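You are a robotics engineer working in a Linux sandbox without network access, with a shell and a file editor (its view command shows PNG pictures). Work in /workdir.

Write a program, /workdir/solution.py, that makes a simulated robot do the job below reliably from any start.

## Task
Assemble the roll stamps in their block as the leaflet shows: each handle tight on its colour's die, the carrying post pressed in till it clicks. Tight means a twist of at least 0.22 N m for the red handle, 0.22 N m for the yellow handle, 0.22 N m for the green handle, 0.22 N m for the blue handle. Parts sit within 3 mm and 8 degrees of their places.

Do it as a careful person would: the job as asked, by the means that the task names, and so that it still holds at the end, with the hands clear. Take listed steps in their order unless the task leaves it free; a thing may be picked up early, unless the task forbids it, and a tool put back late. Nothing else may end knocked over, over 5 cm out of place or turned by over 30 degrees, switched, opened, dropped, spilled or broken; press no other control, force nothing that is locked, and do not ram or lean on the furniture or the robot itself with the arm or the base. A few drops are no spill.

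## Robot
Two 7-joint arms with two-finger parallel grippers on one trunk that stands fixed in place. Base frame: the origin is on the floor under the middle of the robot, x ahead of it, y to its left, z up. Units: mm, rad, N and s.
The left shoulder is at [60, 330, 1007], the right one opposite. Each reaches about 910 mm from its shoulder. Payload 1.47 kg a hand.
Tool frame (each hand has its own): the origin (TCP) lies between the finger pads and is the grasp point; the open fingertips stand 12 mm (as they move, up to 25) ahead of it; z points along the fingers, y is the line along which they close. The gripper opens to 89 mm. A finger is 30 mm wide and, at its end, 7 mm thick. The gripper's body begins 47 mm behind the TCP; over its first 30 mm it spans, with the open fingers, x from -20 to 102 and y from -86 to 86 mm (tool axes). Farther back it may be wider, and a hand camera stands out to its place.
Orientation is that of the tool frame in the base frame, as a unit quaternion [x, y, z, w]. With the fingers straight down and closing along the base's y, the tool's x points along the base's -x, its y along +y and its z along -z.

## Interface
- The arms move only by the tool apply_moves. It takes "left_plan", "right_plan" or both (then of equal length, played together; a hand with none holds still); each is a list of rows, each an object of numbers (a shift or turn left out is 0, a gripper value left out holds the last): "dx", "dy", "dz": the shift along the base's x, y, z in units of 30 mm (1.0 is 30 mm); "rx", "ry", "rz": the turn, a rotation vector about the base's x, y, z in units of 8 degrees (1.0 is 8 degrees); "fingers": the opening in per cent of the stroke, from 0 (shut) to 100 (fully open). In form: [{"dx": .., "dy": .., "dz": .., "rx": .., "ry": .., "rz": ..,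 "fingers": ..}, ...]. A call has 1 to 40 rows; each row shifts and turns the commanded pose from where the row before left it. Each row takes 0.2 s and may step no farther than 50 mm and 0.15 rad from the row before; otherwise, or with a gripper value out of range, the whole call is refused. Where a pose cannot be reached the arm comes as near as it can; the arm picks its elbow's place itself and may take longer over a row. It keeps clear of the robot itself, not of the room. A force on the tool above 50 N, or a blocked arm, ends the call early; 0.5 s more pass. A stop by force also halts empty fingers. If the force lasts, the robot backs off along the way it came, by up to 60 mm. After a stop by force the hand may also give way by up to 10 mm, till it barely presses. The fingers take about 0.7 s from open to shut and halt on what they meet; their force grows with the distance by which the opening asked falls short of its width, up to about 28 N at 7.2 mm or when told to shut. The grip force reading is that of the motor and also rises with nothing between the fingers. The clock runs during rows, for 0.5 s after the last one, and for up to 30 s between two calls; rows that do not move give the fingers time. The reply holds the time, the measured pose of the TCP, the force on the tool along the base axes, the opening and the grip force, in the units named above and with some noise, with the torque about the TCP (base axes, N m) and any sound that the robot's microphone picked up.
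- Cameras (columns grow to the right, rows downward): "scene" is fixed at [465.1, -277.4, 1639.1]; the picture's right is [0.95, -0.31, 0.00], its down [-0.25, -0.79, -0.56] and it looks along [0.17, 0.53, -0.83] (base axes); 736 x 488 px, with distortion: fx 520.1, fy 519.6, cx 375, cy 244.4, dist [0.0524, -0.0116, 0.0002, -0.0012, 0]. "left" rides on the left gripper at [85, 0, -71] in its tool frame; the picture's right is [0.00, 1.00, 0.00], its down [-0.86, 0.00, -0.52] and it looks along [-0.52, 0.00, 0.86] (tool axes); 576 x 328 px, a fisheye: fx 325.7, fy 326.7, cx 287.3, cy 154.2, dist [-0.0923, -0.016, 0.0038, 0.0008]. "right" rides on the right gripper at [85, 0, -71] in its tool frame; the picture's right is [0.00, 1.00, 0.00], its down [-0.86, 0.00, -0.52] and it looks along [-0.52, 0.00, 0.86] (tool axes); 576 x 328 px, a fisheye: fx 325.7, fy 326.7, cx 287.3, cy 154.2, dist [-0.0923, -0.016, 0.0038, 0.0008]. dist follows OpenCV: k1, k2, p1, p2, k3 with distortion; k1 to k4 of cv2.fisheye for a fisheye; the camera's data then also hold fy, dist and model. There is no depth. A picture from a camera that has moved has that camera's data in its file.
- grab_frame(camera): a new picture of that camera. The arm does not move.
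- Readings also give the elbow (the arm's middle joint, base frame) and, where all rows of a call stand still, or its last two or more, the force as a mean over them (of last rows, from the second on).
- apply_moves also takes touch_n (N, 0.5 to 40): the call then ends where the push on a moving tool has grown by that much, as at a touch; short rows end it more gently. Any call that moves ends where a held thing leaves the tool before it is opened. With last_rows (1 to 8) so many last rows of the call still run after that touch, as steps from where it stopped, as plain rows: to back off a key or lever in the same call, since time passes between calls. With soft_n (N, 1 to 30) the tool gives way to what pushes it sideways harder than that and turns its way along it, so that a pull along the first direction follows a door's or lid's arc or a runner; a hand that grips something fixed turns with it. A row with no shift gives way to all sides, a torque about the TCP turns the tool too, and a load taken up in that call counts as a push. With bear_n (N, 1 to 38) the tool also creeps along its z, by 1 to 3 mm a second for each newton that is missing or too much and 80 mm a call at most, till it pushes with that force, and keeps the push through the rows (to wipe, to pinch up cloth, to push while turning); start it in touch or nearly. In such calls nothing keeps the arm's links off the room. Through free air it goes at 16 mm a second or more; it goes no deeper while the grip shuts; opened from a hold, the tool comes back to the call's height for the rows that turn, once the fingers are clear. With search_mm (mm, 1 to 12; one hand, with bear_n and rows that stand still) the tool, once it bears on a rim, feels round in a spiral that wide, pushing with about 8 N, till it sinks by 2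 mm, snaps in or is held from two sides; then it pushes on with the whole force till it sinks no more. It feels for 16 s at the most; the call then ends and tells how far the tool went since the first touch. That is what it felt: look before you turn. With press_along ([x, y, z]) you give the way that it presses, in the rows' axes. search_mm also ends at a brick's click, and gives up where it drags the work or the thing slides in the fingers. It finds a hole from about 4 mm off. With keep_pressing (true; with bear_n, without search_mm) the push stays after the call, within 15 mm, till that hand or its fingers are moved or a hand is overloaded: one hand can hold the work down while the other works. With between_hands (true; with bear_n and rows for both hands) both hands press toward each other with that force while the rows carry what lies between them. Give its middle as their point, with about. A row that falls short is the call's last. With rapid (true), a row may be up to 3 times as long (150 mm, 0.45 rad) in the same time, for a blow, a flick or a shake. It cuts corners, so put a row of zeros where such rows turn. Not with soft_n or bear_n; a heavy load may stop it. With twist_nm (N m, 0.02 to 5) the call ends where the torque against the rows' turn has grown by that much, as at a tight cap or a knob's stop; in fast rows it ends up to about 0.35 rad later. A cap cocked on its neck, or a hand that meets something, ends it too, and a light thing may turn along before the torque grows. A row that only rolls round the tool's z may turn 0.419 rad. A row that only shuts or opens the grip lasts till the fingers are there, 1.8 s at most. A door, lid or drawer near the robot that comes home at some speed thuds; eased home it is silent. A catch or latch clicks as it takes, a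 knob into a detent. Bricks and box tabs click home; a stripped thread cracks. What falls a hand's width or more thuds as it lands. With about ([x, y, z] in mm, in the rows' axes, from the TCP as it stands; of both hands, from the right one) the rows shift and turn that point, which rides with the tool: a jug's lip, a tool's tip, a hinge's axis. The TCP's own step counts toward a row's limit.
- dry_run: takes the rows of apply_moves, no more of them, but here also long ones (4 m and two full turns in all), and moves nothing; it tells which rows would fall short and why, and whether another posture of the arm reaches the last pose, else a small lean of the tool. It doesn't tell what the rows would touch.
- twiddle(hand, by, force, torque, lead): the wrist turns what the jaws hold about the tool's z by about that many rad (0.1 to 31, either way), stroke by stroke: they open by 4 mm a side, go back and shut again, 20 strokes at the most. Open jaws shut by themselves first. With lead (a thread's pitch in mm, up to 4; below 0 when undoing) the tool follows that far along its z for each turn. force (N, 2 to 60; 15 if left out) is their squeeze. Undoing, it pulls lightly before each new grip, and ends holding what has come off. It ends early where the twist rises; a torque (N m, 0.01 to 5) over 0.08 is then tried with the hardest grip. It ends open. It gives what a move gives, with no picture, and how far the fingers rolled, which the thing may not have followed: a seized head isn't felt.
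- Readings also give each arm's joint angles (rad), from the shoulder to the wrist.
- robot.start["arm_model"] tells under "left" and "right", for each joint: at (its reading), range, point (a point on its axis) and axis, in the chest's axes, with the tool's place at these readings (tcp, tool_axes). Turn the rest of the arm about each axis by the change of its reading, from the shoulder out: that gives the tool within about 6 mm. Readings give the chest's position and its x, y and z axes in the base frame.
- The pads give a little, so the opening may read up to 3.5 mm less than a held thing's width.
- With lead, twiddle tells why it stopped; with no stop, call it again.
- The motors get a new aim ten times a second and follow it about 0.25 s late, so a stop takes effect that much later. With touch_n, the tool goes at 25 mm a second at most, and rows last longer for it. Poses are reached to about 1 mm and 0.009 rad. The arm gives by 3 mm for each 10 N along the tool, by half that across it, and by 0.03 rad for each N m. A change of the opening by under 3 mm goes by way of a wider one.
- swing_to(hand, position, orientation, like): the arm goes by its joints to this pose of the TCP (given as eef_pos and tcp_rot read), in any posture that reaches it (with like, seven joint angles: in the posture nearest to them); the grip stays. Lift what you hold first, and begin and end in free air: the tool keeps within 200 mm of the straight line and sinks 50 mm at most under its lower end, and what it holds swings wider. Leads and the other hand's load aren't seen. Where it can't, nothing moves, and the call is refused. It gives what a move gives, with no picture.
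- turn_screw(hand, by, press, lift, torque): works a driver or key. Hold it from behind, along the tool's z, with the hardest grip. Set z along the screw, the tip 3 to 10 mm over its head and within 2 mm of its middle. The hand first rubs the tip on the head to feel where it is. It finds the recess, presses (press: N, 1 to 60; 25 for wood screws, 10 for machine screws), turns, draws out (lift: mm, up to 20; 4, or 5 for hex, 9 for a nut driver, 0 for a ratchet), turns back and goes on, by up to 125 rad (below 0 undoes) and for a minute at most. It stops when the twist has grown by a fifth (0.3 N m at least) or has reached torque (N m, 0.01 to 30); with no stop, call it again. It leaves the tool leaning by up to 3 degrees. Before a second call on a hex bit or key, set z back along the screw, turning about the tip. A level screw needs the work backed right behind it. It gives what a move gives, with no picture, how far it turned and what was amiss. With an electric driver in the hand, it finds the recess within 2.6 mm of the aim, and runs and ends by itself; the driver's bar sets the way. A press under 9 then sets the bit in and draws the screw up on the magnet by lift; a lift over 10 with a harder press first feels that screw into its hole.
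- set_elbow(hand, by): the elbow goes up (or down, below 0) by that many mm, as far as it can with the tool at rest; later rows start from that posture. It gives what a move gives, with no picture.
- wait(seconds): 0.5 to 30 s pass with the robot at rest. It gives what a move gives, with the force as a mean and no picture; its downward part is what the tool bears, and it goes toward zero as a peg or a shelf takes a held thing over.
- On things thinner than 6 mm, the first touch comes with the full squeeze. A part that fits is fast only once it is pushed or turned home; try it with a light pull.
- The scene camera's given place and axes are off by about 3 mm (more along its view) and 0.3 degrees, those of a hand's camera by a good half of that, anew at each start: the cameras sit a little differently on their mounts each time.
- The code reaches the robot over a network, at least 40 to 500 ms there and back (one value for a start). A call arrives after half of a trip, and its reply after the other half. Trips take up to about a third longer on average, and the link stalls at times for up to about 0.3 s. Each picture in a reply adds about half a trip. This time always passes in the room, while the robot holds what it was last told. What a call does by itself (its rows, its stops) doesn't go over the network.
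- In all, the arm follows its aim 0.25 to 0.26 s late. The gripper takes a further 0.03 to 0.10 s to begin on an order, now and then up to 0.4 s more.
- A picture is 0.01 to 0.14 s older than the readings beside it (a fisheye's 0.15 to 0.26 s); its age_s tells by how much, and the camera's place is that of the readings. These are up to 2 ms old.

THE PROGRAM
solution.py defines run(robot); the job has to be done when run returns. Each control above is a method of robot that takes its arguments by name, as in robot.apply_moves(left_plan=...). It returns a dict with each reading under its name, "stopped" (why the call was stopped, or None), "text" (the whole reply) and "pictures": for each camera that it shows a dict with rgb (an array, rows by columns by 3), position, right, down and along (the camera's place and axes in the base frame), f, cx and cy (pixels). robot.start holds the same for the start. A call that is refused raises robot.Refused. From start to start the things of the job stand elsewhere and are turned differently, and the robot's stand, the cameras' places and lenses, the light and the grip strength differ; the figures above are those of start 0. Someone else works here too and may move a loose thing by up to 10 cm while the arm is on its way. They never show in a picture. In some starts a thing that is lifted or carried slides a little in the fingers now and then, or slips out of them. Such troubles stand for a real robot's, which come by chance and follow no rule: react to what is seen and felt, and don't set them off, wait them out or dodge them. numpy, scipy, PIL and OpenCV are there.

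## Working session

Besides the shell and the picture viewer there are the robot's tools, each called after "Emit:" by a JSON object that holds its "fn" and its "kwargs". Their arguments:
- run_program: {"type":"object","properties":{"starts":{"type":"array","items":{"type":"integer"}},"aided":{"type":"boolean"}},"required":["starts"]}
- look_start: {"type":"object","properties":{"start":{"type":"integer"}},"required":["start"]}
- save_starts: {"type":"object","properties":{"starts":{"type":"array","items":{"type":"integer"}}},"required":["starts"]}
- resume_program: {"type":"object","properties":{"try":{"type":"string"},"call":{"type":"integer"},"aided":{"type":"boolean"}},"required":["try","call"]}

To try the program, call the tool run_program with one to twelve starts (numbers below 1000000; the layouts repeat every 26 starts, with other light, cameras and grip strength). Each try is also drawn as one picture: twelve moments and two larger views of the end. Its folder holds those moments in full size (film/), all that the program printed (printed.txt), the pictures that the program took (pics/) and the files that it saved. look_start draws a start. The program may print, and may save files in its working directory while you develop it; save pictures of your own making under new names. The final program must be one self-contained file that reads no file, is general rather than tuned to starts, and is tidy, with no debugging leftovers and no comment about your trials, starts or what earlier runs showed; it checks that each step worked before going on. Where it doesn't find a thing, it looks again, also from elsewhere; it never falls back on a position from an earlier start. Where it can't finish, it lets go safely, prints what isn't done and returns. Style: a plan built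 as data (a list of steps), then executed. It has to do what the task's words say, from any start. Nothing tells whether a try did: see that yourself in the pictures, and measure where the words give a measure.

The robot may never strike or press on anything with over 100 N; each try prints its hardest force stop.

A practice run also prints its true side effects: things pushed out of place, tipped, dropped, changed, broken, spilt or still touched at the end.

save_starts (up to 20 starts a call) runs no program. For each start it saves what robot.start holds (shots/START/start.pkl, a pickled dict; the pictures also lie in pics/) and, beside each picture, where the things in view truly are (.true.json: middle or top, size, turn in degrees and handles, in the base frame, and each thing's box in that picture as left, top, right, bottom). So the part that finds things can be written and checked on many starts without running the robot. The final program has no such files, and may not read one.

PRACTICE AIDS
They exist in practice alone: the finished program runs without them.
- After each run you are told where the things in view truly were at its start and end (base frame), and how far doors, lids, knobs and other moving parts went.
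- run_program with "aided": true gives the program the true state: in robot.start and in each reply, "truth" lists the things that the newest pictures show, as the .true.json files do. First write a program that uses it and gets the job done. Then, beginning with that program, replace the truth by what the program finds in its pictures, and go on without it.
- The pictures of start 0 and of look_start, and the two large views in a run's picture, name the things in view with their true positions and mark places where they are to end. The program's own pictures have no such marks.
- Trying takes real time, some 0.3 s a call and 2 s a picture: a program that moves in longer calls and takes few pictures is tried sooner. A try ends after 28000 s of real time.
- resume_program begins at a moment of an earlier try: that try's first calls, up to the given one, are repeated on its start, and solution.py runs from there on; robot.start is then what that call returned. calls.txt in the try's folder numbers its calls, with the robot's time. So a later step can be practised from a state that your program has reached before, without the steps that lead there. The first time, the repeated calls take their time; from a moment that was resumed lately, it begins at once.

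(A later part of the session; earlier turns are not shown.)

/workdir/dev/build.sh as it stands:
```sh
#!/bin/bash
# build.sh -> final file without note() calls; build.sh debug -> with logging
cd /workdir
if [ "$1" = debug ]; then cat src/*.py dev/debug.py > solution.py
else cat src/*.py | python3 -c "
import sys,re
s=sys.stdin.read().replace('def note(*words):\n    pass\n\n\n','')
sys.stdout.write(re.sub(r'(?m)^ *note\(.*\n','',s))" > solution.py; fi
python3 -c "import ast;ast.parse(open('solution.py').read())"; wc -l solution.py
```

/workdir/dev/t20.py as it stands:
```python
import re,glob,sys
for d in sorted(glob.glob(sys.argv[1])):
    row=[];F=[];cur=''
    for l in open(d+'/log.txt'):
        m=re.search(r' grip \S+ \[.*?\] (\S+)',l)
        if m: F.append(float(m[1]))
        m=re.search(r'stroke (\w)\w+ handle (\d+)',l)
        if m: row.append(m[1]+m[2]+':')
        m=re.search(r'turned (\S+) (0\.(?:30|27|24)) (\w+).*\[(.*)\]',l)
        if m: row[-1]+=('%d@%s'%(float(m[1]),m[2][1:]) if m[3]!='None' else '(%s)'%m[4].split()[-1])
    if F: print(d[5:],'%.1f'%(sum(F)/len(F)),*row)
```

Emit:
{"fn": "run_program", "kwargs": {"starts": [100,101,102,103,104,105,106,107,108,109,110,111], "aided": true}}

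```text
start 100: the program ran to its end; ended at 982 s after 421 calls; force stops 0; side effects: none; picture: runs/021_start100/film.png
truly, at the start (base frame, mm): marble stamp block middle [724.0, 171.0, 756.0], turned -79.0 degrees; red kaiser die middle [767.0, 398.0, 761.0], turned -60.0 degrees; ferrule middle [558.0, 252.0, 745.0], turned 26.0 degrees; yellow cross die middle [627.0, 558.0, 761.0], turned -53.0 degrees; ferrule middle [617.0, 282.0, 745.0], turned -21.0 degrees; green star die middle [798.0, 507.0, 761.0], turned -33.0 degrees; ferrule middle [609.0, 204.0, 745.0], turned 11.0 degrees; blue flower die middle [582.0, 364.0, 761.0], turned 4.0 degrees; ferrule middle [574.0, 132.0, 745.0], turned 27.0 degrees; red handle middle [730.0, -193.0, 770.0], turned 33.0 degrees; yellow handle middle [575.0, 10.0, 770.0], turned -19.0 degrees; green handle middle [676.0, -57.0, 770.0], turned -2.0 degrees; blue handle middle [585.0, -132.0, 770.0], turned -27.0 degrees; carrying post middle [782.0, -53.0, 808.0], turned -89.0 degrees
truly, at the end (base frame, mm): marble stamp block middle [724.0, 171.0, 756.0], turned -79.0 degrees; red kaiser die middle [702.0, 296.0, 781.0], turned -80.0 degrees; ferrule middle [749.0, 46.0, 789.0], turned -25.0 degrees; yellow cross die middle [714.0, 223.0, 781.0], turned -80.0 degrees; ferrule middle [699.0, 295.0, 789.0], turned -21.0 degrees; green star die middle [734.0, 119.0, 781.0], turned -81.0 degrees; ferrule middle [714.0, 223.0, 789.0], turned 21.0 degrees; blue flower die middle [749.0, 46.0, 781.0], turned -82.0 degrees; ferrule middle [734.0, 119.0, 789.0], turned 23.0 degrees; red handle middle [699.0, 295.0, 824.0], turned 132.0 degrees; yellow handle middle [714.0, 223.0, 824.0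], turned 58.0 degrees; green handle middle [734.0, 119.0, 824.0], turned 66.0 degrees; blue handle middle [749.0, 46.0, 824.0], turned 36.0 degrees; carrying post middle [724.0, 171.0, 822.0], turned -78.0 degrees; green mailer left front ear middle [566.0, -486.0, 741.0], turned to -0.0 degrees (shut 90.0, open 0.0); green mailer left wall top middle [650.0, -442.0, 741.0], turned to 0.0 degrees (shut 90.0, open 0.0)
truly, parts that move: green mailer left front ear turns from 90 (shut) to 0 (open) degrees: -0 at the start, -0 to -0 on the way, -0 at the end; green mailer left wall top turns from 90 (shut) to 0 (open) degrees: 0 at the start, 0 to 0 on the way, 0 at the end
All four stamps are assembled and the post has clicked.

start 101: the program ran to its end; ended at 1058 s after 463 calls; force stops 0; side effects: none; picture: runs/021_start101/film.png
truly, at the start (base frame, mm): marble stamp block middle [747.0, 195.0, 756.0], turned -79.0 degrees; red kaiser die middle [720.0, 452.0, 761.0], turned -50.0 degrees; ferrule middle [566.0, 212.0, 745.0], turned -27.0 degrees; yellow cross die middle [617.0, 523.0, 761.0], turned -62.0 degrees; ferrule middle [635.0, 262.0, 745.0], turned 10.0 degrees; green star die middle [895.0, 379.0, 761.0], turned -75.0 degrees; ferrule middle [623.0, 39.0, 745.0], turned 23.0 degrees; blue flower die middle [619.0, 384.0, 761.0], turned -43.0 degrees; ferrule middle [549.0, 119.0, 745.0], turned 8.0 degrees; red handle middle [673.0, -161.0, 770.0], turned -2.0 degrees; yellow handle middle [622.0, -42.0, 770.0], turned 20.0 degrees; green handle middle [692.0, -28.0, 770.0], turned 35.0 degrees; blue handle middle [573.0, -117.0, 770.0], turned 11.0 degrees; carrying post middle [806.0, -133.0, 808.0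], turned -53.0 degrees; starter tin middle [629.0, -300.0, 749.0], turned -84.0 degrees
truly, at the end (base frame, mm): marble stamp block middle [747.0, 195.0, 756.0], turned -79.0 degrees; red kaiser die middle [725.0, 320.0, 781.0], turned -80.0 degrees; ferrule middle [737.0, 247.0, 789.0], turned -18.0 degrees; yellow cross die middle [737.0, 247.0, 781.0], turned -80.0 degrees; ferrule middle [723.0, 319.0, 789.0], turned 7.0 degrees; green star die middle [757.0, 143.0, 781.0], turned -21.0 degrees; ferrule middle [757.0, 144.0, 789.0], turned 26.0 degrees; blue flower die middle [771.0, 71.0, 781.0], turned -82.0 degrees; ferrule middle [771.0, 70.0, 789.0], turned 60.0 degrees; red handle middle [722.0, 320.0, 824.0], turned 100.0 degrees; yellow handle middle [737.0, 247.0, 824.0], turned 100.0 degrees; green handle middle [757.0, 143.0, 824.0], turned 104.0 degrees; blue handle middle [771.0, 71.0, 824.0], turned 64.0 degrees; carrying post middle [747.0, 195.0, 822.0], turned -79.0 degrees; green mailer left front ear middle [566.0, -486.0, 741.0], turned to -0.0 degrees (shut 90.0, open 0.0); green mailer left wall top middle [650.0, -442.0, 741.0], turned to 0.0 degrees (shut 90.0, open 0.0)
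truly, parts that move: green mailer left front ear turns from 90 (shut) to 0 (open) degrees: -0 at the start, -0 to -0 on the way, -0 at the end; green mailer left wall top turns from 90 (shut) to 0 (open) degrees: 0 at the start, 0 to 0 on the way, 0 at the end
All four stamps are assembled and the post has clicked.

start 102: the program ran to its end; ended at 1002 s after 412 calls; force stops 0; side effects: none; picture: runs/021_start102/film.png
truly, at the start (base frame, mm): marble stamp block middle [722.0, 189.0, 756.0], turned -76.0 degrees; red kaiser die middle [669.0, 422.0, 761.0], turned -91.0 degrees; ferrule middle [546.0, 253.0, 745.0], turned -8.0 degrees; yellow cross die middle [624.0, 508.0, 761.0], turned -74.0 degrees; ferrule middle [596.0, 258.0, 745.0], turned 19.0 degrees; green star die middle [796.0, 459.0, 761.0], turned -31.0 degrees; ferrule middle [559.0, 167.0, 745.0], turned -19.0 degrees; blue flower die middle [569.0, 357.0, 761.0], turned -37.0 degrees; ferrule middle [609.0, 33.0, 745.0], turned -11.0 degrees; red handle middle [740.0, -190.0, 770.0], turned 5.0 degrees; yellow handle middle [711.0, -122.0, 770.0], turned 26.0 degrees; green handle middle [581.0, -62.0, 770.0], turned 32.0 degrees; blue handle middle [647.0, -141.0, 770.0], turned -25.0 degrees; carrying post middle [877.0, -75.0, 808.0], turned -102.0 degrees; green sheer curtain middle [410.0, 778.0, 1247.0], its own corners [[297.0, 809.0, 282.0], [704.0, 852.0, 99.0], [660.0, 811.0, 2385.0], [11.0, 789.0, 2385.0]], 3% lying open; starter tin middle [629.0, -300.0, 749.0], turned -84.0 degrees
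truly, at the end (base frame, mm): marble stamp block middle [722.0, 189.0, 756.0], turned -76.0 degrees; red kaiser die middle [694.0, 313.0, 781.0], turned -78.0 degrees; ferrule middle [754.0, 66.0, 789.0], turned 33.0 degrees; yellow cross die middle [709.0, 240.0, 781.0], turned -77.0 degrees; ferrule middle [692.0, 312.0, 789.0], turned 33.0 degrees; green star die middle [736.0, 138.0, 781.0], turned -78.0 degrees; ferrule middle [735.0, 137.0, 789.0], turned -23.0 degrees; blue flower die middle [754.0, 66.0, 781.0], turned -34.0 degrees; ferrule middle [709.0, 241.0, 789.0], turned 16.0 degrees; red handle middle [691.0, 312.0, 824.0], turned 105.0 degrees; yellow handle middle [709.0, 240.0, 824.0], turned 104.0 degrees; green handle middle [736.0, 138.0, 824.0], turned 113.0 degrees; blue handle middle [754.0, 66.0, 824.0], turned 43.0 degrees; carrying post middle [722.0, 189.0, 822.0], turned -75.0 degrees; green mailer left front ear middle [566.0, -486.0, 741.0], turned to -0.0 degrees (shut 90.0, open 0.0); green mailer left wall top middle [650.0, -442.0, 741.0], turned to 0.0 degrees (shut 90.0, open 0.0)
truly, parts that move: green mailer left front ear turns from 90 (shut) to 0 (open) degrees: -0 at the start, -0 to -0 on the way, -0 at the end; green mailer left wall top turns from 90 (shut) to 0 (open) degrees: 0 at the start, 0 to 0 on the way, 0 at the end
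All four stamps are assembled and the post has clicked.

start 103: the program ran to its end; ended at 1050 s after 426 calls; force stops 0; side effects: none; picture: runs/021_start103/film.png
truly, at the start (base frame, mm): marble stamp block middle [727.0, 161.0, 756.0], turned -84.0 degrees; red kaiser die middle [726.0, 434.0, 761.0], turned -77.0 degrees; ferrule middle [545.0, 248.0, 745.0], turned -28.0 degrees; yellow cross die middle [592.0, 506.0, 761.0], turned -30.0 degrees; ferrule middle [625.0, 270.0, 745.0], turned -15.0 degrees; green star die middle [887.0, 490.0, 761.0], turned -43.0 degrees; ferrule middle [585.0, 161.0, 745.0], turned 21.0 degrees; blue flower die middle [633.0, 390.0, 761.0], turned -56.0 degrees; ferrule middle [637.0, 201.0, 745.0], turned -10.0 degrees; red handle middle [773.0, -123.0, 770.0], turned 27.0 degrees; yellow handle middle [680.0, -122.0, 770.0], turned -2.0 degrees; green handle middle [600.0, -6.0, 770.0], turned 28.0 degrees; blue handle middle [593.0, -134.0, 770.0], turned 1.0 degrees; carrying post middle [874.0, -109.0, 808.0], turned -130.0 degrees; green mailer front wall middle [565.0, -600.0, 741.0], turned to 0.0 degrees (shut 90.0, open 0.0); green mailer left front ear middle [566.0, -486.0, 741.0], turned to -0.0 degrees (shut 90.0, open 0.0)
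truly, at the end (base frame, mm): marble stamp block middle [727.0, 161.0, 756.0], turned -84.0 degrees; red kaiser die middle [718.0, 288.0, 781.0], turned -86.0 degrees; ferrule middle [740.0, 35.0, 789.0], turned 4.0 degrees; yellow cross die middle [722.0, 214.0, 781.0], turned -85.0 degrees; ferrule middle [722.0, 213.0, 789.0], turned -25.0 degrees; green star die middle [732.0, 108.0, 781.0], turned -146.0 degrees; ferrule middle [733.0, 108.0, 789.0], turned 12.0 degrees; blue flower die middle [739.0, 35.0, 781.0], turned -88.0 degrees; ferrule middle [715.0, 287.0, 789.0], turned -4.0 degrees; red handle middle [715.0, 288.0, 824.0], turned 140.0 degrees; yellow handle middle [722.0, 214.0, 824.0], turned 76.0 degrees; green handle middle [732.0, 108.0, 824.0], turned 100.0 degrees; blue handle middle [739.0, 35.0, 824.0], turned 68.0 degrees; carrying post middle [727.0, 161.0, 822.0], turned -84.0 degrees; green mailer left front ear middle [566.0, -486.0, 741.0], turned to -0.0 degrees (shut 90.0, open 0.0); green mailer left wall top middle [650.0, -442.0, 741.0], turned to 0.0 degrees (shut 90.0, open 0.0)
truly, parts that move: green mailer front wall turns from 90 (shut) to 0 (open) degrees: 0 at the start, 0 to 0 on the way, 0 at the end; green mailer left front ear turns from 90 (shut) to 0 (open) degrees: -0 at the start, -0 to -0 on the way, -0 at the end; green mailer left wall top turns from 90 (shut) to 0 (open) degrees: 0 at the start, 0 to 0 on the way, 0 at the end
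All four stamps are assembled and the post has clicked.

start 104: the program ran to its end; ended at 1087 s after 448 calls; force stops 0; side effects: none; picture: runs/021_start104/film.png
truly, at the start (base frame, mm): marble stamp block middle [730.0, 198.0, 756.0], turned -86.0 degrees; red kaiser die middle [682.0, 438.0, 761.0], turned -73.0 degrees; ferrule middle [589.0, 288.0, 745.0], turned -16.0 degrees; yellow cross die middle [591.0, 545.0, 761.0], turned -72.0 degrees; ferrule middle [641.0, 254.0, 745.0], turned -21.0 degrees; green star die middle [835.0, 549.0, 761.0], turned -42.0 degrees; ferrule middle [644.0, 32.0, 745.0], turned 12.0 degrees; blue flower die middle [571.0, 356.0, 761.0], turned -61.0 degrees; ferrule middle [603.0, 169.0, 745.0], turned 8.0 degrees; red handle middle [801.0, -64.0, 770.0], turned -15.0 degrees; yellow handle middle [566.0, 24.0, 770.0], turned -5.0 degrees; green handle middle [645.0, -17.0, 770.0], turned 0.0 degrees; blue handle middle [536.0, -51.0, 770.0], turned -6.0 degrees; carrying post middle [892.0, 15.0, 808.0], turned -93.0 degrees
truly, at the end (base frame, mm): marble stamp block middle [730.0, 198.0, 756.0], turned -86.0 degrees; red kaiser die middle [723.0, 324.0, 781.0], turned -87.0 degrees; ferrule middle [739.0, 70.0, 789.0], turned -44.0 degrees; yellow cross die middle [726.0, 251.0, 781.0], turned -87.0 degrees; ferrule middle [721.0, 324.0, 789.0], turned -19.0 degrees; green star die middle [734.0, 145.0, 781.0], turned -28.0 degrees; ferrule middle [733.0, 145.0, 789.0], turned 73.0 degrees; blue flower die middle [739.0, 71.0, 781.0], turned -88.0 degrees; ferrule middle [725.0, 251.0, 789.0], turned 11.0 degrees; red handle middle [720.0, 324.0, 824.0], turned 71.0 degrees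; yellow handle middle [726.0, 251.0, 824.0], turned 76.0 degrees; green handle middle [734.0, 145.0, 824.0], turned 71.0 degrees; blue handle middle [739.0, 71.0, 824.0], turned 72.0 degrees; carrying post middle [730.0, 198.0, 822.0], turned -85.0 degrees; green mailer left front ear middle [566.0, -486.0, 741.0], turned to -0.0 degrees (shut 90.0, open 0.0); green mailer left wall top middle [650.0, -442.0, 741.0], turned to 0.0 degrees (shut 90.0, open 0.0)
truly, parts that move: green mailer left front ear turns from 90 (shut) to 0 (open) degrees: -0 at the start, -0 to -0 on the way, -0 at the end; green mailer left wall top turns from 90 (shut) to 0 (open) degrees: 0 at the start, 0 to 0 on the way, 0 at the end
All four stamps are assembled and the post has clicked.

start 105: the program ran to its end; ended at 1109 s after 462 calls; force stops 0; side effects: none; picture: runs/021_start105/film.png
truly, at the start (base frame, mm): marble stamp block middle [723.0, 163.0, 756.0], turned -88.0 degrees; red kaiser die middle [718.0, 396.0, 761.0], turned -78.0 degrees; ferrule middle [547.0, 177.0, 745.0], turned -15.0 degrees; yellow cross die middle [633.0, 528.0, 761.0], turned -79.0 degrees; ferrule middle [634.0, 205.0, 745.0], turned -16.0 degrees; green star die middle [727.0, 517.0, 761.0], turned -36.0 degrees; ferrule middle [644.0, 130.0, 745.0], turned 11.0 degrees; blue flower die middle [569.0, 395.0, 761.0], turned -35.0 degrees; ferrule middle [574.0, 98.0, 745.0], turned 32.0 degrees; red handle middle [724.0, -149.0, 770.0], turned 23.0 degrees; yellow handle middle [550.0, -3.0, 770.0], turned -29.0 degrees; green handle middle [633.0, -14.0, 770.0], turned -23.0 degrees; blue handle middle [539.0, -120.0, 770.0], turned -5.0 degrees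; carrying post middle [820.0, -129.0, 808.0], turned -70.0 degrees
truly, at the end (base frame, mm): marble stamp block middle [723.0, 163.0, 756.0], turned -88.0 degrees; red kaiser die middle [722.0, 290.0, 781.0], turned -90.0 degrees; ferrule middle [720.0, 289.0, 789.0], turned 0.0 degrees; yellow cross die middle [722.0, 216.0, 781.0], turned -89.0 degrees; ferrule middle [728.0, 36.0, 789.0], turned -33.0 degrees; green star die middle [725.0, 110.0, 781.0], turned -90.0 degrees; ferrule middle [721.0, 216.0, 789.0], turned 11.0 degrees; blue flower die middle [727.0, 36.0, 781.0], turned -92.0 degrees; ferrule middle [725.0, 110.0, 789.0], turned 14.0 degrees; red handle middle [720.0, 290.0, 824.0], turned 122.0 degrees; yellow handle middle [722.0, 216.0, 824.0], turned 49.0 degrees; green handle middle [725.0, 110.0, 824.0], turned 44.0 degrees; blue handle middle [727.0, 36.0, 824.0], turned 71.0 degrees; carrying post middle [723.0, 163.0, 822.0], turned -88.0 degrees; green mailer left front ear middle [566.0, -486.0, 741.0], turned to -0.0 degrees (shut 90.0, open 0.0); green mailer left wall top middle [650.0, -442.0, 741.0], turned to 0.0 degrees (shut 90.0, open 0.0)
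truly, parts that move: green mailer left front ear turns from 90 (shut) to 0 (open) degrees: -0 at the start, -0 to -0 on the way, -0 at the end; green mailer left wall top turns from 90 (shut) to 0 (open) degrees: 0 at the start, 0 to 0 on the way, 0 at the end
All four stamps are assembled and the post has clicked.

start 106: the program ran to its end; ended at 1034 s after 437 calls; force stops 0; side effects: none; picture: runs/021_start106/film.png
truly, at the start (base frame, mm): marble stamp block middle [753.0, 201.0, 756.0], turned -93.0 degrees; red kaiser die middle [690.0, 462.0, 761.0], turned -87.0 degrees; ferrule middle [559.0, 195.0, 745.0], turned -30.0 degrees; yellow cross die middle [621.0, 509.0, 761.0], turned -83.0 degrees; ferrule middle [663.0, 249.0, 745.0], turned 6.0 degrees; green star die middle [823.0, 491.0, 761.0], turned -55.0 degrees; ferrule middle [655.0, 115.0, 745.0], turned 8.0 degrees; blue flower die middle [612.0, 399.0, 761.0], turned -27.0 degrees; ferrule middle [618.0, 177.0, 745.0], turned 17.0 degrees; red handle middle [714.0, -167.0, 770.0], turned -24.0 degrees; yellow handle middle [546.0, 7.0, 770.0], turned -15.0 degrees; green handle middle [726.0, -83.0, 770.0], turned 17.0 degrees; blue handle middle [695.0, -18.0, 770.0], turned -11.0 degrees; carrying post middle [843.0, -113.0, 808.0], turned -105.0 degrees; green mailer front wall middle [565.0, -600.0, 741.0], turned to 0.0 degrees (shut 90.0, open 0.0); green mailer right front ear middle [566.0, -714.0, 741.0], turned to -0.0 degrees (shut 90.0, open 0.0)
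truly, at the end (base frame, mm): marble stamp block middle [753.0, 201.0, 756.0], turned -93.0 degrees; red kaiser die middle [763.0, 328.0, 781.0], turned -95.0 degrees; ferrule middle [750.0, 149.0, 789.0], turned -35.0 degrees; yellow cross die middle [756.0, 254.0, 781.0], turned -95.0 degrees; ferrule middle [761.0, 328.0, 789.0], turned 14.0 degrees; green star die middle [750.0, 148.0, 781.0], turned -95.0 degrees; ferrule middle [746.0, 75.0, 789.0], turned 1.0 degrees; blue flower die middle [746.0, 75.0, 781.0], turned -97.0 degrees; ferrule middle [756.0, 253.0, 789.0], turned 27.0 degrees; red handle middle [760.0, 328.0, 824.0], turned 78.0 degrees; yellow handle middle [756.0, 254.0, 824.0], turned 68.0 degrees; green handle middle [750.0, 148.0, 824.0], turned 88.0 degrees; blue handle middle [745.0, 75.0, 824.0], turned 52.0 degrees; carrying post middle [753.0, 201.0, 822.0], turned -93.0 degrees; green mailer left front ear middle [566.0, -486.0, 741.0], turned to -0.0 degrees (shut 90.0, open 0.0); green mailer left wall top middle [650.0, -442.0, 741.0], turned to 0.0 degrees (shut 90.0, open 0.0)
truly, parts that move: green mailer front wall turns from 90 (shut) to 0 (open) degrees: 0 at the start, 0 to 0 on the way, 0 at the end; green mailer right front ear turns from 90 (shut) to 0 (open) degrees: -0 at the start, -0 to -0 on the way, -0 at the end; green mailer left front ear turns from 90 (shut) to 0 (open) degrees: -0 at the start, -0 to -0 on the way, -0 at the end; green mailer left wall top turns from 90 (shut) to 0 (open) degrees: 0 at the start, 0 to 0 on the way, 0 at the end; green mailer left inner wall turns from 90 (shut) to 0 (open) degrees: 0 at the start, 0 to 0 on the way, 0 at the end
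All four stamps are assembled and the post has clicked.

start 107: the program ran to its end; ended at 1082 s after 421 calls; force stops 0; side effects: none; picture: runs/021_start107/film.png
truly, at the start (base frame, mm): marble stamp block middle [719.0, 165.0, 756.0], turned -77.0 degrees; red kaiser die middle [789.0, 398.0, 761.0], turned -60.0 degrees; ferrule middle [693.0, 392.0, 745.0], turned -28.0 degrees; yellow cross die middle [700.0, 528.0, 761.0], turned -67.0 degrees; ferrule middle [596.0, 272.0, 745.0], turned -7.0 degrees; green star die middle [869.0, 492.0, 761.0], turned -27.0 degrees; ferrule middle [593.0, 135.0, 745.0], turned -30.0 degrees; blue flower die middle [592.0, 375.0, 761.0], turned 5.0 degrees; ferrule middle [584.0, 44.0, 745.0], turned 15.0 degrees; red handle middle [701.0, -151.0, 770.0], turned -23.0 degrees; yellow handle middle [614.0, -70.0, 770.0], turned 22.0 degrees; green handle middle [729.0, -63.0, 770.0], turned 35.0 degrees; blue handle middle [607.0, -146.0, 770.0], turned -13.0 degrees; carrying post middle [880.0, -106.0, 808.0], turned -90.0 degrees; starter tin middle [629.0, -300.0, 749.0], turned -84.0 degrees; sea salt box middle [729.0, -300.0, 749.0], turned -94.0 degrees
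truly, at the end (base frame, mm): marble stamp block middle [719.0, 165.0, 756.0], turned -77.0 degrees; red kaiser die middle [694.0, 289.0, 781.0], turned -79.0 degrees; ferrule middle [730.0, 113.0, 789.0], turned -47.0 degrees; yellow cross die middle [707.0, 217.0, 781.0], turned -79.0 degrees; ferrule middle [692.0, 289.0, 789.0], turned -14.0 degrees; green star die middle [730.0, 113.0, 781.0], turned -19.0 degrees; ferrule middle [707.0, 216.0, 789.0], turned -33.0 degrees; blue flower die middle [746.0, 41.0, 781.0], turned -81.0 degrees; ferrule middle [746.0, 41.0, 789.0], turned 25.0 degrees; red handle middle [691.0, 289.0, 824.0], turned 75.0 degrees; yellow handle middle [707.0, 217.0, 824.0], turned 99.0 degrees; green handle middle [730.0, 113.0, 824.0], turned 102.0 degrees; blue handle middle [746.0, 41.0, 824.0], turned 48.0 degrees; carrying post middle [719.0, 165.0, 822.0], turned -77.0 degrees; green mailer left front ear middle [566.0, -486.0, 741.0], turned to -0.0 degrees (shut 90.0, open 0.0); green mailer left wall top middle [650.0, -442.0, 741.0], turned to 0.0 degrees (shut 90.0, open 0.0)
truly, parts that move: green mailer left front ear turns from 90 (shut) to 0 (open) degrees: -0 at the start, -0 to -0 on the way, -0 at the end; green mailer left wall top turns from 90 (shut) to 0 (open) degrees: 0 at the start, 0 to 0 on the way, 0 at the end
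All four stamps are assembled and the post has clicked.

start 108: the program ran to its end; ended at 1345 s after 456 calls; force stops 0; side effects: none; picture: runs/021_start108/film.png
truly, at the start (base frame, mm): marble stamp block middle [729.0, 200.0, 756.0], turned -102.0 degrees; red kaiser die middle [683.0, 447.0, 761.0], turned -85.0 degrees; ferrule middle [551.0, 200.0, 745.0], turned 21.0 degrees; yellow cross die middle [691.0, 548.0, 761.0], turned -47.0 degrees; ferrule middle [603.0, 232.0, 745.0], turned 27.0 degrees; green star die middle [858.0, 447.0, 761.0], turned -52.0 degrees; ferrule middle [599.0, 144.0, 745.0], turned 1.0 degrees; blue flower die middle [593.0, 338.0, 761.0], turned -1.0 degrees; ferrule middle [595.0, 35.0, 745.0], turned -15.0 degrees; red handle middle [714.0, -129.0, 770.0], turned 39.0 degrees; yellow handle middle [664.0, -9.0, 770.0], turned 1.0 degrees; green handle middle [822.0, -21.0, 770.0], turned -14.0 degrees; blue handle middle [597.0, -26.0, 770.0], turned -24.0 degrees; carrying post middle [819.0, -132.0, 808.0], turned -92.0 degrees; green sheer curtain middle [410.0, 778.0, 1247.0], its own corners [[297.0, 809.0, 282.0], [704.0, 852.0, 99.0], [660.0, 811.0, 2385.0], [11.0, 789.0, 2385.0]], 3% lying open; ribbed candle stand middle [198.0, 1045.0, 976.0], turned 0.0 degrees
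truly, at the end (base frame, mm): marble stamp block middle [729.0, 200.0, 756.0], turned -102.0 degrees; red kaiser die middle [758.0, 323.0, 781.0], turned -104.0 degrees; ferrule middle [702.0, 75.0, 789.0], turned 5.0 degrees; yellow cross die middle [740.0, 251.0, 781.0], turned -103.0 degrees; ferrule middle [718.0, 147.0, 789.0], turned 13.0 degrees; green star die middle [718.0, 148.0, 781.0], turned -164.0 degrees; ferrule middle [756.0, 324.0, 789.0], turned 18.0 degrees; blue flower die middle [702.0, 75.0, 781.0], turned -60.0 degrees; ferrule middle [740.0, 251.0, 789.0], turned 17.0 degrees; red handle middle [755.0, 324.0, 824.0], turned 142.0 degrees; yellow handle middle [740.0, 251.0, 824.0], turned 83.0 degrees; green handle middle [718.0, 148.0, 824.0], turned 146.0 degrees; blue handle middle [702.0, 75.0, 824.0], turned 40.0 degrees; carrying post middle [729.0, 200.0, 822.0], turned -101.0 degrees; green mailer left front ear middle [566.0, -486.0, 741.0], turned to -0.0 degrees (shut 90.0, open 0.0); green mailer left wall top middle [650.0, -442.0, 741.0], turned to 0.0 degrees (shut 90.0, open 0.0)
truly, parts that move: green mailer left front ear turns from 90 (shut) to 0 (open) degrees: -0 at the start, -0 to -0 on the way, -0 at the end; green mailer left wall top turns from 90 (shut) to 0 (open) degrees: 0 at the start, 0 to 0 on the way, 0 at the end
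All four stamps are assembled and the post has clicked.

start 109: the program ran to its end; ended at 1373 s after 593 calls; force stops 0; side effects: none; picture: runs/021_start109/film.png
truly, at the start (base frame, mm): marble stamp block middle [724.0, 195.0, 756.0], turned -85.0 degrees; red kaiser die middle [676.0, 424.0, 761.0], turned -67.0 degrees; ferrule middle [541.0, 265.0, 745.0], turned -13.0 degrees; yellow cross die middle [693.0, 513.0, 761.0], turned -44.0 degrees; ferrule middle [626.0, 323.0, 745.0], turned -19.0 degrees; green star die middle [826.0, 523.0, 761.0], turned -62.0 degrees; ferrule middle [618.0, 136.0, 745.0], turned -19.0 degrees; blue flower die middle [554.0, 350.0, 761.0], turned -29.0 degrees; ferrule middle [539.0, 180.0, 745.0], turned 12.0 degrees; red handle middle [750.0, -196.0, 770.0], turned -27.0 degrees; yellow handle middle [553.0, 6.0, 770.0], turned -36.0 degrees; green handle middle [704.0, -24.0, 770.0], turned 3.0 degrees; blue handle middle [633.0, -148.0, 770.0], turned 20.0 degrees; carrying post middle [860.0, -96.0, 808.0], turned -60.0 degrees; starter tin middle [629.0, -300.0, 749.0], turned -84.0 degrees; sea salt box middle [729.0, -300.0, 749.0], turned -94.0 degrees
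truly, at the end (base frame, mm): marble stamp block middle [724.0, 195.0, 756.0], turned -85.0 degrees; red kaiser die middle [717.0, 322.0, 781.0], turned -85.0 degrees; ferrule middle [729.0, 143.0, 789.0], turned -20.0 degrees; yellow cross die middle [720.0, 248.0, 781.0], turned -86.0 degrees; ferrule middle [734.0, 69.0, 789.0], turned -47.0 degrees; green star die middle [729.0, 142.0, 781.0], turned -87.0 degrees; ferrule middle [714.0, 321.0, 789.0], turned 1.0 degrees; blue flower die middle [735.0, 69.0, 781.0], turned -88.0 degrees; ferrule middle [720.0, 247.0, 789.0], turned 15.0 degrees; red handle middle [714.0, 322.0, 824.0], turned 75.0 degrees; yellow handle middle [720.0, 248.0, 824.0], turned 43.0 degrees; green handle middle [729.0, 142.0, 824.0], turned 101.0 degrees; blue handle middle [735.0, 69.0, 824.0], turned 99.0 degrees; carrying post middle [724.0, 195.0, 822.0], turned -86.0 degrees; green mailer left front ear middle [566.0, -486.0, 741.0], turned to -0.0 degrees (shut 90.0, open 0.0); green mailer left wall top middle [650.0, -442.0, 741.0], turned to 0.0 degrees (shut 90.0, open 0.0)
truly, parts that move: green mailer left front ear turns from 90 (shut) to 0 (open) degrees: -0 at the start, -0 to -0 on the way, -0 at the end; green mailer left wall top turns from 90 (shut) to 0 (open) degrees: 0 at the start, 0 to 0 on the way, 0 at the end
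All four stamps are assembled and the post has clicked.

start 110: the program ran to its end; ended at 1298 s after 527 calls; force stops 0; side effects: none; picture: runs/021_start110/film.png
truly, at the start (base frame, mm): marble stamp block middle [745.0, 176.0, 756.0], turned -84.0 degrees; red kaiser die middle [713.0, 443.0, 761.0], turned -84.0 degrees; ferrule middle [603.0, 265.0, 745.0], turned 13.0 degrees; yellow cross die middle [705.0, 531.0, 761.0], turned -63.0 degrees; ferrule middle [653.0, 187.0, 745.0], turned 8.0 degrees; green star die middle [859.0, 414.0, 761.0], turned -80.0 degrees; ferrule middle [656.0, 21.0, 745.0], turned 3.0 degrees; blue flower die middle [572.0, 366.0, 761.0], turned -62.0 degrees; ferrule middle [578.0, 60.0, 745.0], turned 2.0 degrees; red handle middle [764.0, -162.0, 770.0], turned 31.0 degrees; yellow handle middle [591.0, -49.0, 770.0], turned -36.0 degrees; green handle middle [699.0, -73.0, 770.0], turned -5.0 degrees; blue handle middle [627.0, -123.0, 770.0], turned -28.0 degrees; carrying post middle [779.0, -81.0, 808.0], turned -107.0 degrees; starter tin middle [629.0, -300.0, 749.0], turned -84.0 degrees; small stand middle [779.0, -81.0, 753.0], turned -107.0 degrees
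truly, at the end (base frame, mm): marble stamp block middle [745.0, 176.0, 756.0], turned -84.0 degrees; red kaiser die middle [735.0, 303.0, 781.0], turned -86.0 degrees; ferrule middle [732.0, 303.0, 789.0], turned -37.0 degrees; yellow cross die middle [740.0, 229.0, 781.0], turned -85.0 degrees; ferrule middle [740.0, 230.0, 789.0], turned 13.0 degrees; green star die middle [751.0, 124.0, 781.0], turned -26.0 degrees; ferrule middle [752.0, 124.0, 789.0], turned 8.0 degrees; blue flower die middle [759.0, 50.0, 781.0], turned -87.0 degrees; ferrule middle [760.0, 50.0, 789.0], turned -40.0 degrees; red handle middle [732.0, 303.0, 824.0], turned 114.0 degrees; yellow handle middle [740.0, 229.0, 824.0], turned -106.0 degrees; green handle middle [751.0, 124.0, 824.0], turned 65.0 degrees; blue handle middle [759.0, 50.0, 824.0], turned 30.0 degrees; carrying post middle [745.0, 176.0, 822.0], turned -83.0 degrees; green mailer left front ear middle [566.0, -486.0, 741.0], turned to -0.0 degrees (shut 90.0, open 0.0); green mailer left wall top middle [650.0, -442.0, 741.0], turned to 0.0 degrees (shut 90.0, open 0.0)
truly, parts that move: green mailer left front ear turns from 90 (shut) to 0 (open) degrees: -0 at the start, -0 to -0 on the way, -0 at the end; green mailer left wall top turns from 90 (shut) to 0 (open) degrees: 0 at the start, 0 to 0 on the way, 0 at the end; green mailer left inner wall turns from 90 (shut) to 0 (open) degrees: 0 at the start, 0 to 0 on the way, 0 at the end
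All four stamps are assembled and the post has clicked.

start 111: the program ran to its end; ended at 993 s after 463 calls; force stops 0; side effects: none; picture: runs/021_start111/film.png
truly, at the start (base frame, mm): marble stamp block middle [762.0, 146.0, 756.0], turned -107.0 degrees; red kaiser die middle [694.0, 440.0, 761.0], turned -115.0 degrees; ferrule middle [567.0, 280.0, 745.0], turned 20.0 degrees; yellow cross die middle [617.0, 535.0, 761.0], turned -96.0 degrees; ferrule middle [623.0, 213.0, 745.0], turned -33.0 degrees; green star die middle [785.0, 434.0, 761.0], turned -82.0 degrees; ferrule middle [632.0, 133.0, 745.0], turned -3.0 degrees; blue flower die middle [567.0, 372.0, 761.0], turned -39.0 degrees; ferrule middle [615.0, 58.0, 745.0], turned 2.0 degrees; red handle middle [719.0, -155.0, 770.0], turned -22.0 degrees; yellow handle middle [538.0, -20.0, 770.0], turned -11.0 degrees; green handle middle [622.0, -11.0, 770.0], turned -10.0 degrees; blue handle middle [609.0, -131.0, 770.0], turned 18.0 degrees; carrying post middle [819.0, -117.0, 808.0], turned -95.0 degrees
truly, at the end (base frame, mm): marble stamp block middle [762.0, 146.0, 756.0], turned -108.0 degrees; red kaiser die middle [802.0, 266.0, 781.0], turned -109.0 degrees; ferrule middle [777.0, 197.0, 789.0], turned 1.0 degrees; yellow cross die middle [777.0, 196.0, 781.0], turned -109.0 degrees; ferrule middle [800.0, 266.0, 789.0], turned -21.0 degrees; green star die middle [746.0, 95.0, 781.0], turned -170.0 degrees; ferrule middle [745.0, 96.0, 789.0], turned -6.0 degrees; blue flower die middle [723.0, 25.0, 781.0], turned -111.0 degrees; ferrule middle [724.0, 24.0, 789.0], turned 11.0 degrees; red handle middle [800.0, 267.0, 824.0], turned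 93.0 degrees; yellow handle middle [777.0, 196.0, 824.0], turned 65.0 degrees; green handle middle [746.0, 95.0, 824.0], turned 56.0 degrees; blue handle middle [723.0, 25.0, 824.0], turned 94.0 degrees; carrying post middle [762.0, 146.0, 822.0], turned -107.0 degrees; green mailer left front ear middle [566.0, -486.0, 741.0], turned to -0.0 degrees (shut 90.0, open 0.0); green mailer left wall top middle [650.0, -442.0, 741.0], turned to 0.0 degrees (shut 90.0, open 0.0)
truly, parts that move: green mailer left front ear turns from 90 (shut) to 0 (open) degrees: -0 at the start, -0 to -0 on the way, -0 at the end; green mailer left wall top turns from 90 (shut) to 0 (open) degrees: 0 at the start, 0 to 0 on the way, 0 at the end; green mailer left inner wall turns from 90 (shut) to 0 (open) degrees: 0 at the start, 0 to 0 on the way, 0 at the end; green mailer left back ear turns from 90 (shut) to 0 (open) degrees: 0 at the start, 0 to 0 on the way, 0 at the end
All four stamps are assembled and the post has clicked.
```

```bash
cd /workdir; diff -r src /tmp/src_021 && echo same; grep -E "TROUBLE|CRASH|drag|OUT OF" runs/021_*/log.txt | sed 's/runs.021_//; s/.log.txt//' | cut -c1-130; python3 dev/t20.py 'runs/021_*' | sort -k2 -n; echo calib; grep -h calibrated runs/021_*/log.txt | sed 's/.*\[\(.*\)\].*/\1/' | awk '{m=1;for(i=1;i<=NF;i++)if($i<m)m=$i; printf "%s ", m}'; echo; for k in " sight" " seated" " measure block"; do echo "$k lowest:" $(grep -h "p[0-9]*$k" runs/021_*/log.txt | grep -o " [01]\.[0-9][0-9] <" | tr -d '<' | sort -n | head -8); done; echo "post:"; grep -hE "lowered post|pressed" runs/021_*/log.txt | cut -d' ' -f4-6 | tr '\n' ';'; echo; grep -c "snap" runs/021_*/log.txt | tr '\n' ' ' | sed 's/runs.021_start//g; s/.log.txt//g'; grep -h "reply" runs/021_*/log.txt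 | awk '{print $5}' | sort | uniq -c
```

```text
same
start101:31 83s p13 TROUBLE the red die is not where it was seen
start104:51 117s p19 TROUBLE the fingers did not get hold of the yellow die
start105:133 264s p45 TROUBLE the fingers did not get hold of the green ferrule
start106:34 92s p14 TROUBLE the fingers met something on their way to the red die
start108:31 102s p13 TROUBLE the red die is not where it was seen
start109:264 597s p68 TROUBLE the green handle is not where it was seen
start109:308 679s p83 TROUBLE the green handle does not sit in its place
start109:332 720s p92 drag green handle left <834.7 245.7 803.3|174.2 -9.5 38.6> <824.2 380.3 803.3|174.2 -9.5 38.6>
start109:344 755s p95 drag green handle left <841.9 252.5 830.9|174.3 -8.6 38.6> <799.4 380.7 830.9|174.3 -8.6 38.6>
start109:356 790s p98 drag green handle left <837.9 240.8 803.3|174.1 -9.9 38.6> <831.3 375.7 803.3|174.1 -9.9 38.6>
start109:368 824s p101 drag green handle left <837.7 238.6 803.3|174.0 -10.2 38.6> <830.6 373.4 803.3|174.0 -10.2 38.6>
start109:380 856s p104 drag green handle left <837.3 220.0 803.3|173.6 -12.2 38.5> <830.7 354.8 803.3|173.6 -12.2 38.5>
start109:392 888s p107 drag green handle left <838.9 219.1 803.3|173.6 -12.3 38.5> <838.9 354.1 803.3|173.6 -12.3 38.5>
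start109:432 984s p118 TROUBLE the green handle could not be brought to the block
start110:97 217s p34 TROUBLE the part slipped out of the fingers
start110:275 635s p84 TROUBLE the part slipped out of the fingers
021_start103 20.9 r0:14@.30 y0:11@.30 g0:12@.30 b25:9@.30
021_start100 26.8 r0:13@.30 y0:12@.30 g0:14@.30 b20:11@.30
021_start108 27.7 r0:13@.30 y0:14@.30 g0:12@.30 b0:14@.30
021_start102 27.8 r0:14@.30 y0:13@.30 g0:13@.30 b25:11@.30
021_start104 27.8 r0:14@.30 y0:12@.30 g0:12@.30 b25:9@.30
021_start106 27.8 r0:13@.30 y0:14@.30 g0:13@.30 b20:9@.30
021_start109 27.8 r0:13@.30 y0:14@.30 g0:12@.30 b20:10@.30
021_start110 27.8 r0:13@.30 y0:14@.30 g15:13@.30 b25:10@.30
021_start101 27.9 r0:13@.30 y0:13@.30 g15:13@.30 b25:8@.30
021_start105 27.9 r0:13@.30 y0:13@.30 g0:13@.30 b20:9@.30
021_start107 27.9 r0:14@.30 y0:13@.30 g0:14@.30 b25:7@.30
021_start111 28.0 r25:8@.30 y20:8@.30 g20:9@.30 b20:8@.30
calib
0.75 0.79 0.81 0.81 0.84 0.84 0.77 0.80 0.88 0.63 0.81 0.76 
 sight lowest: 0.04 0.06 0.06 0.06 0.08 0.12 0.45 0.53
 seated lowest: 0.16 0.65 0.66 0.66 0.67 0.67 0.67 0.67
 measure block lowest: 0.68 0.69 0.69 0.70 0.70 0.71 0.71 0.71
post:
lowered post 1.00;pressed True <0.3;lowered post 12.10;pressed True <0.8;lowered post 1.10;pressed True <0.1;lowered post 10.30;pressed True <1.2;lowered post 9.80;pressed True <1.3;lowered post 11.80;pressed True <0.7;lowered post 1.20;pressed True <0.6;lowered post 0.99;pressed True <0.5;lowered post 10.61;lowered post 10.29;pressed True <0.6;lowered post 1.82;lowered post 0.00;
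100:1 101:1 102:1 103:1 104:1 105:1 106:1 107:1 108:1 109:1 110:1 111:1      12 None
     12 snap
```

```bash
cd /workdir && ls && wc -l src/* && ls runs | tail -20
```

```text
dev
pics
runs
shots
solution.py
src
start0
  184 src/a_shapes.py
  223 src/b_vision.py
  221 src/c_hand.py
  341 src/d_plan.py
  124 src/e_find.py
  570 src/f_job.py
 1663 total
020_start18
020_start19
020_start20
020_start21
020_start22
020_start23
020_start3
020_start8
021_start100
021_start101
021_start102
021_start103
021_start104
021_start105
021_start106
021_start107
021_start108
021_start109
021_start110
021_start111
```

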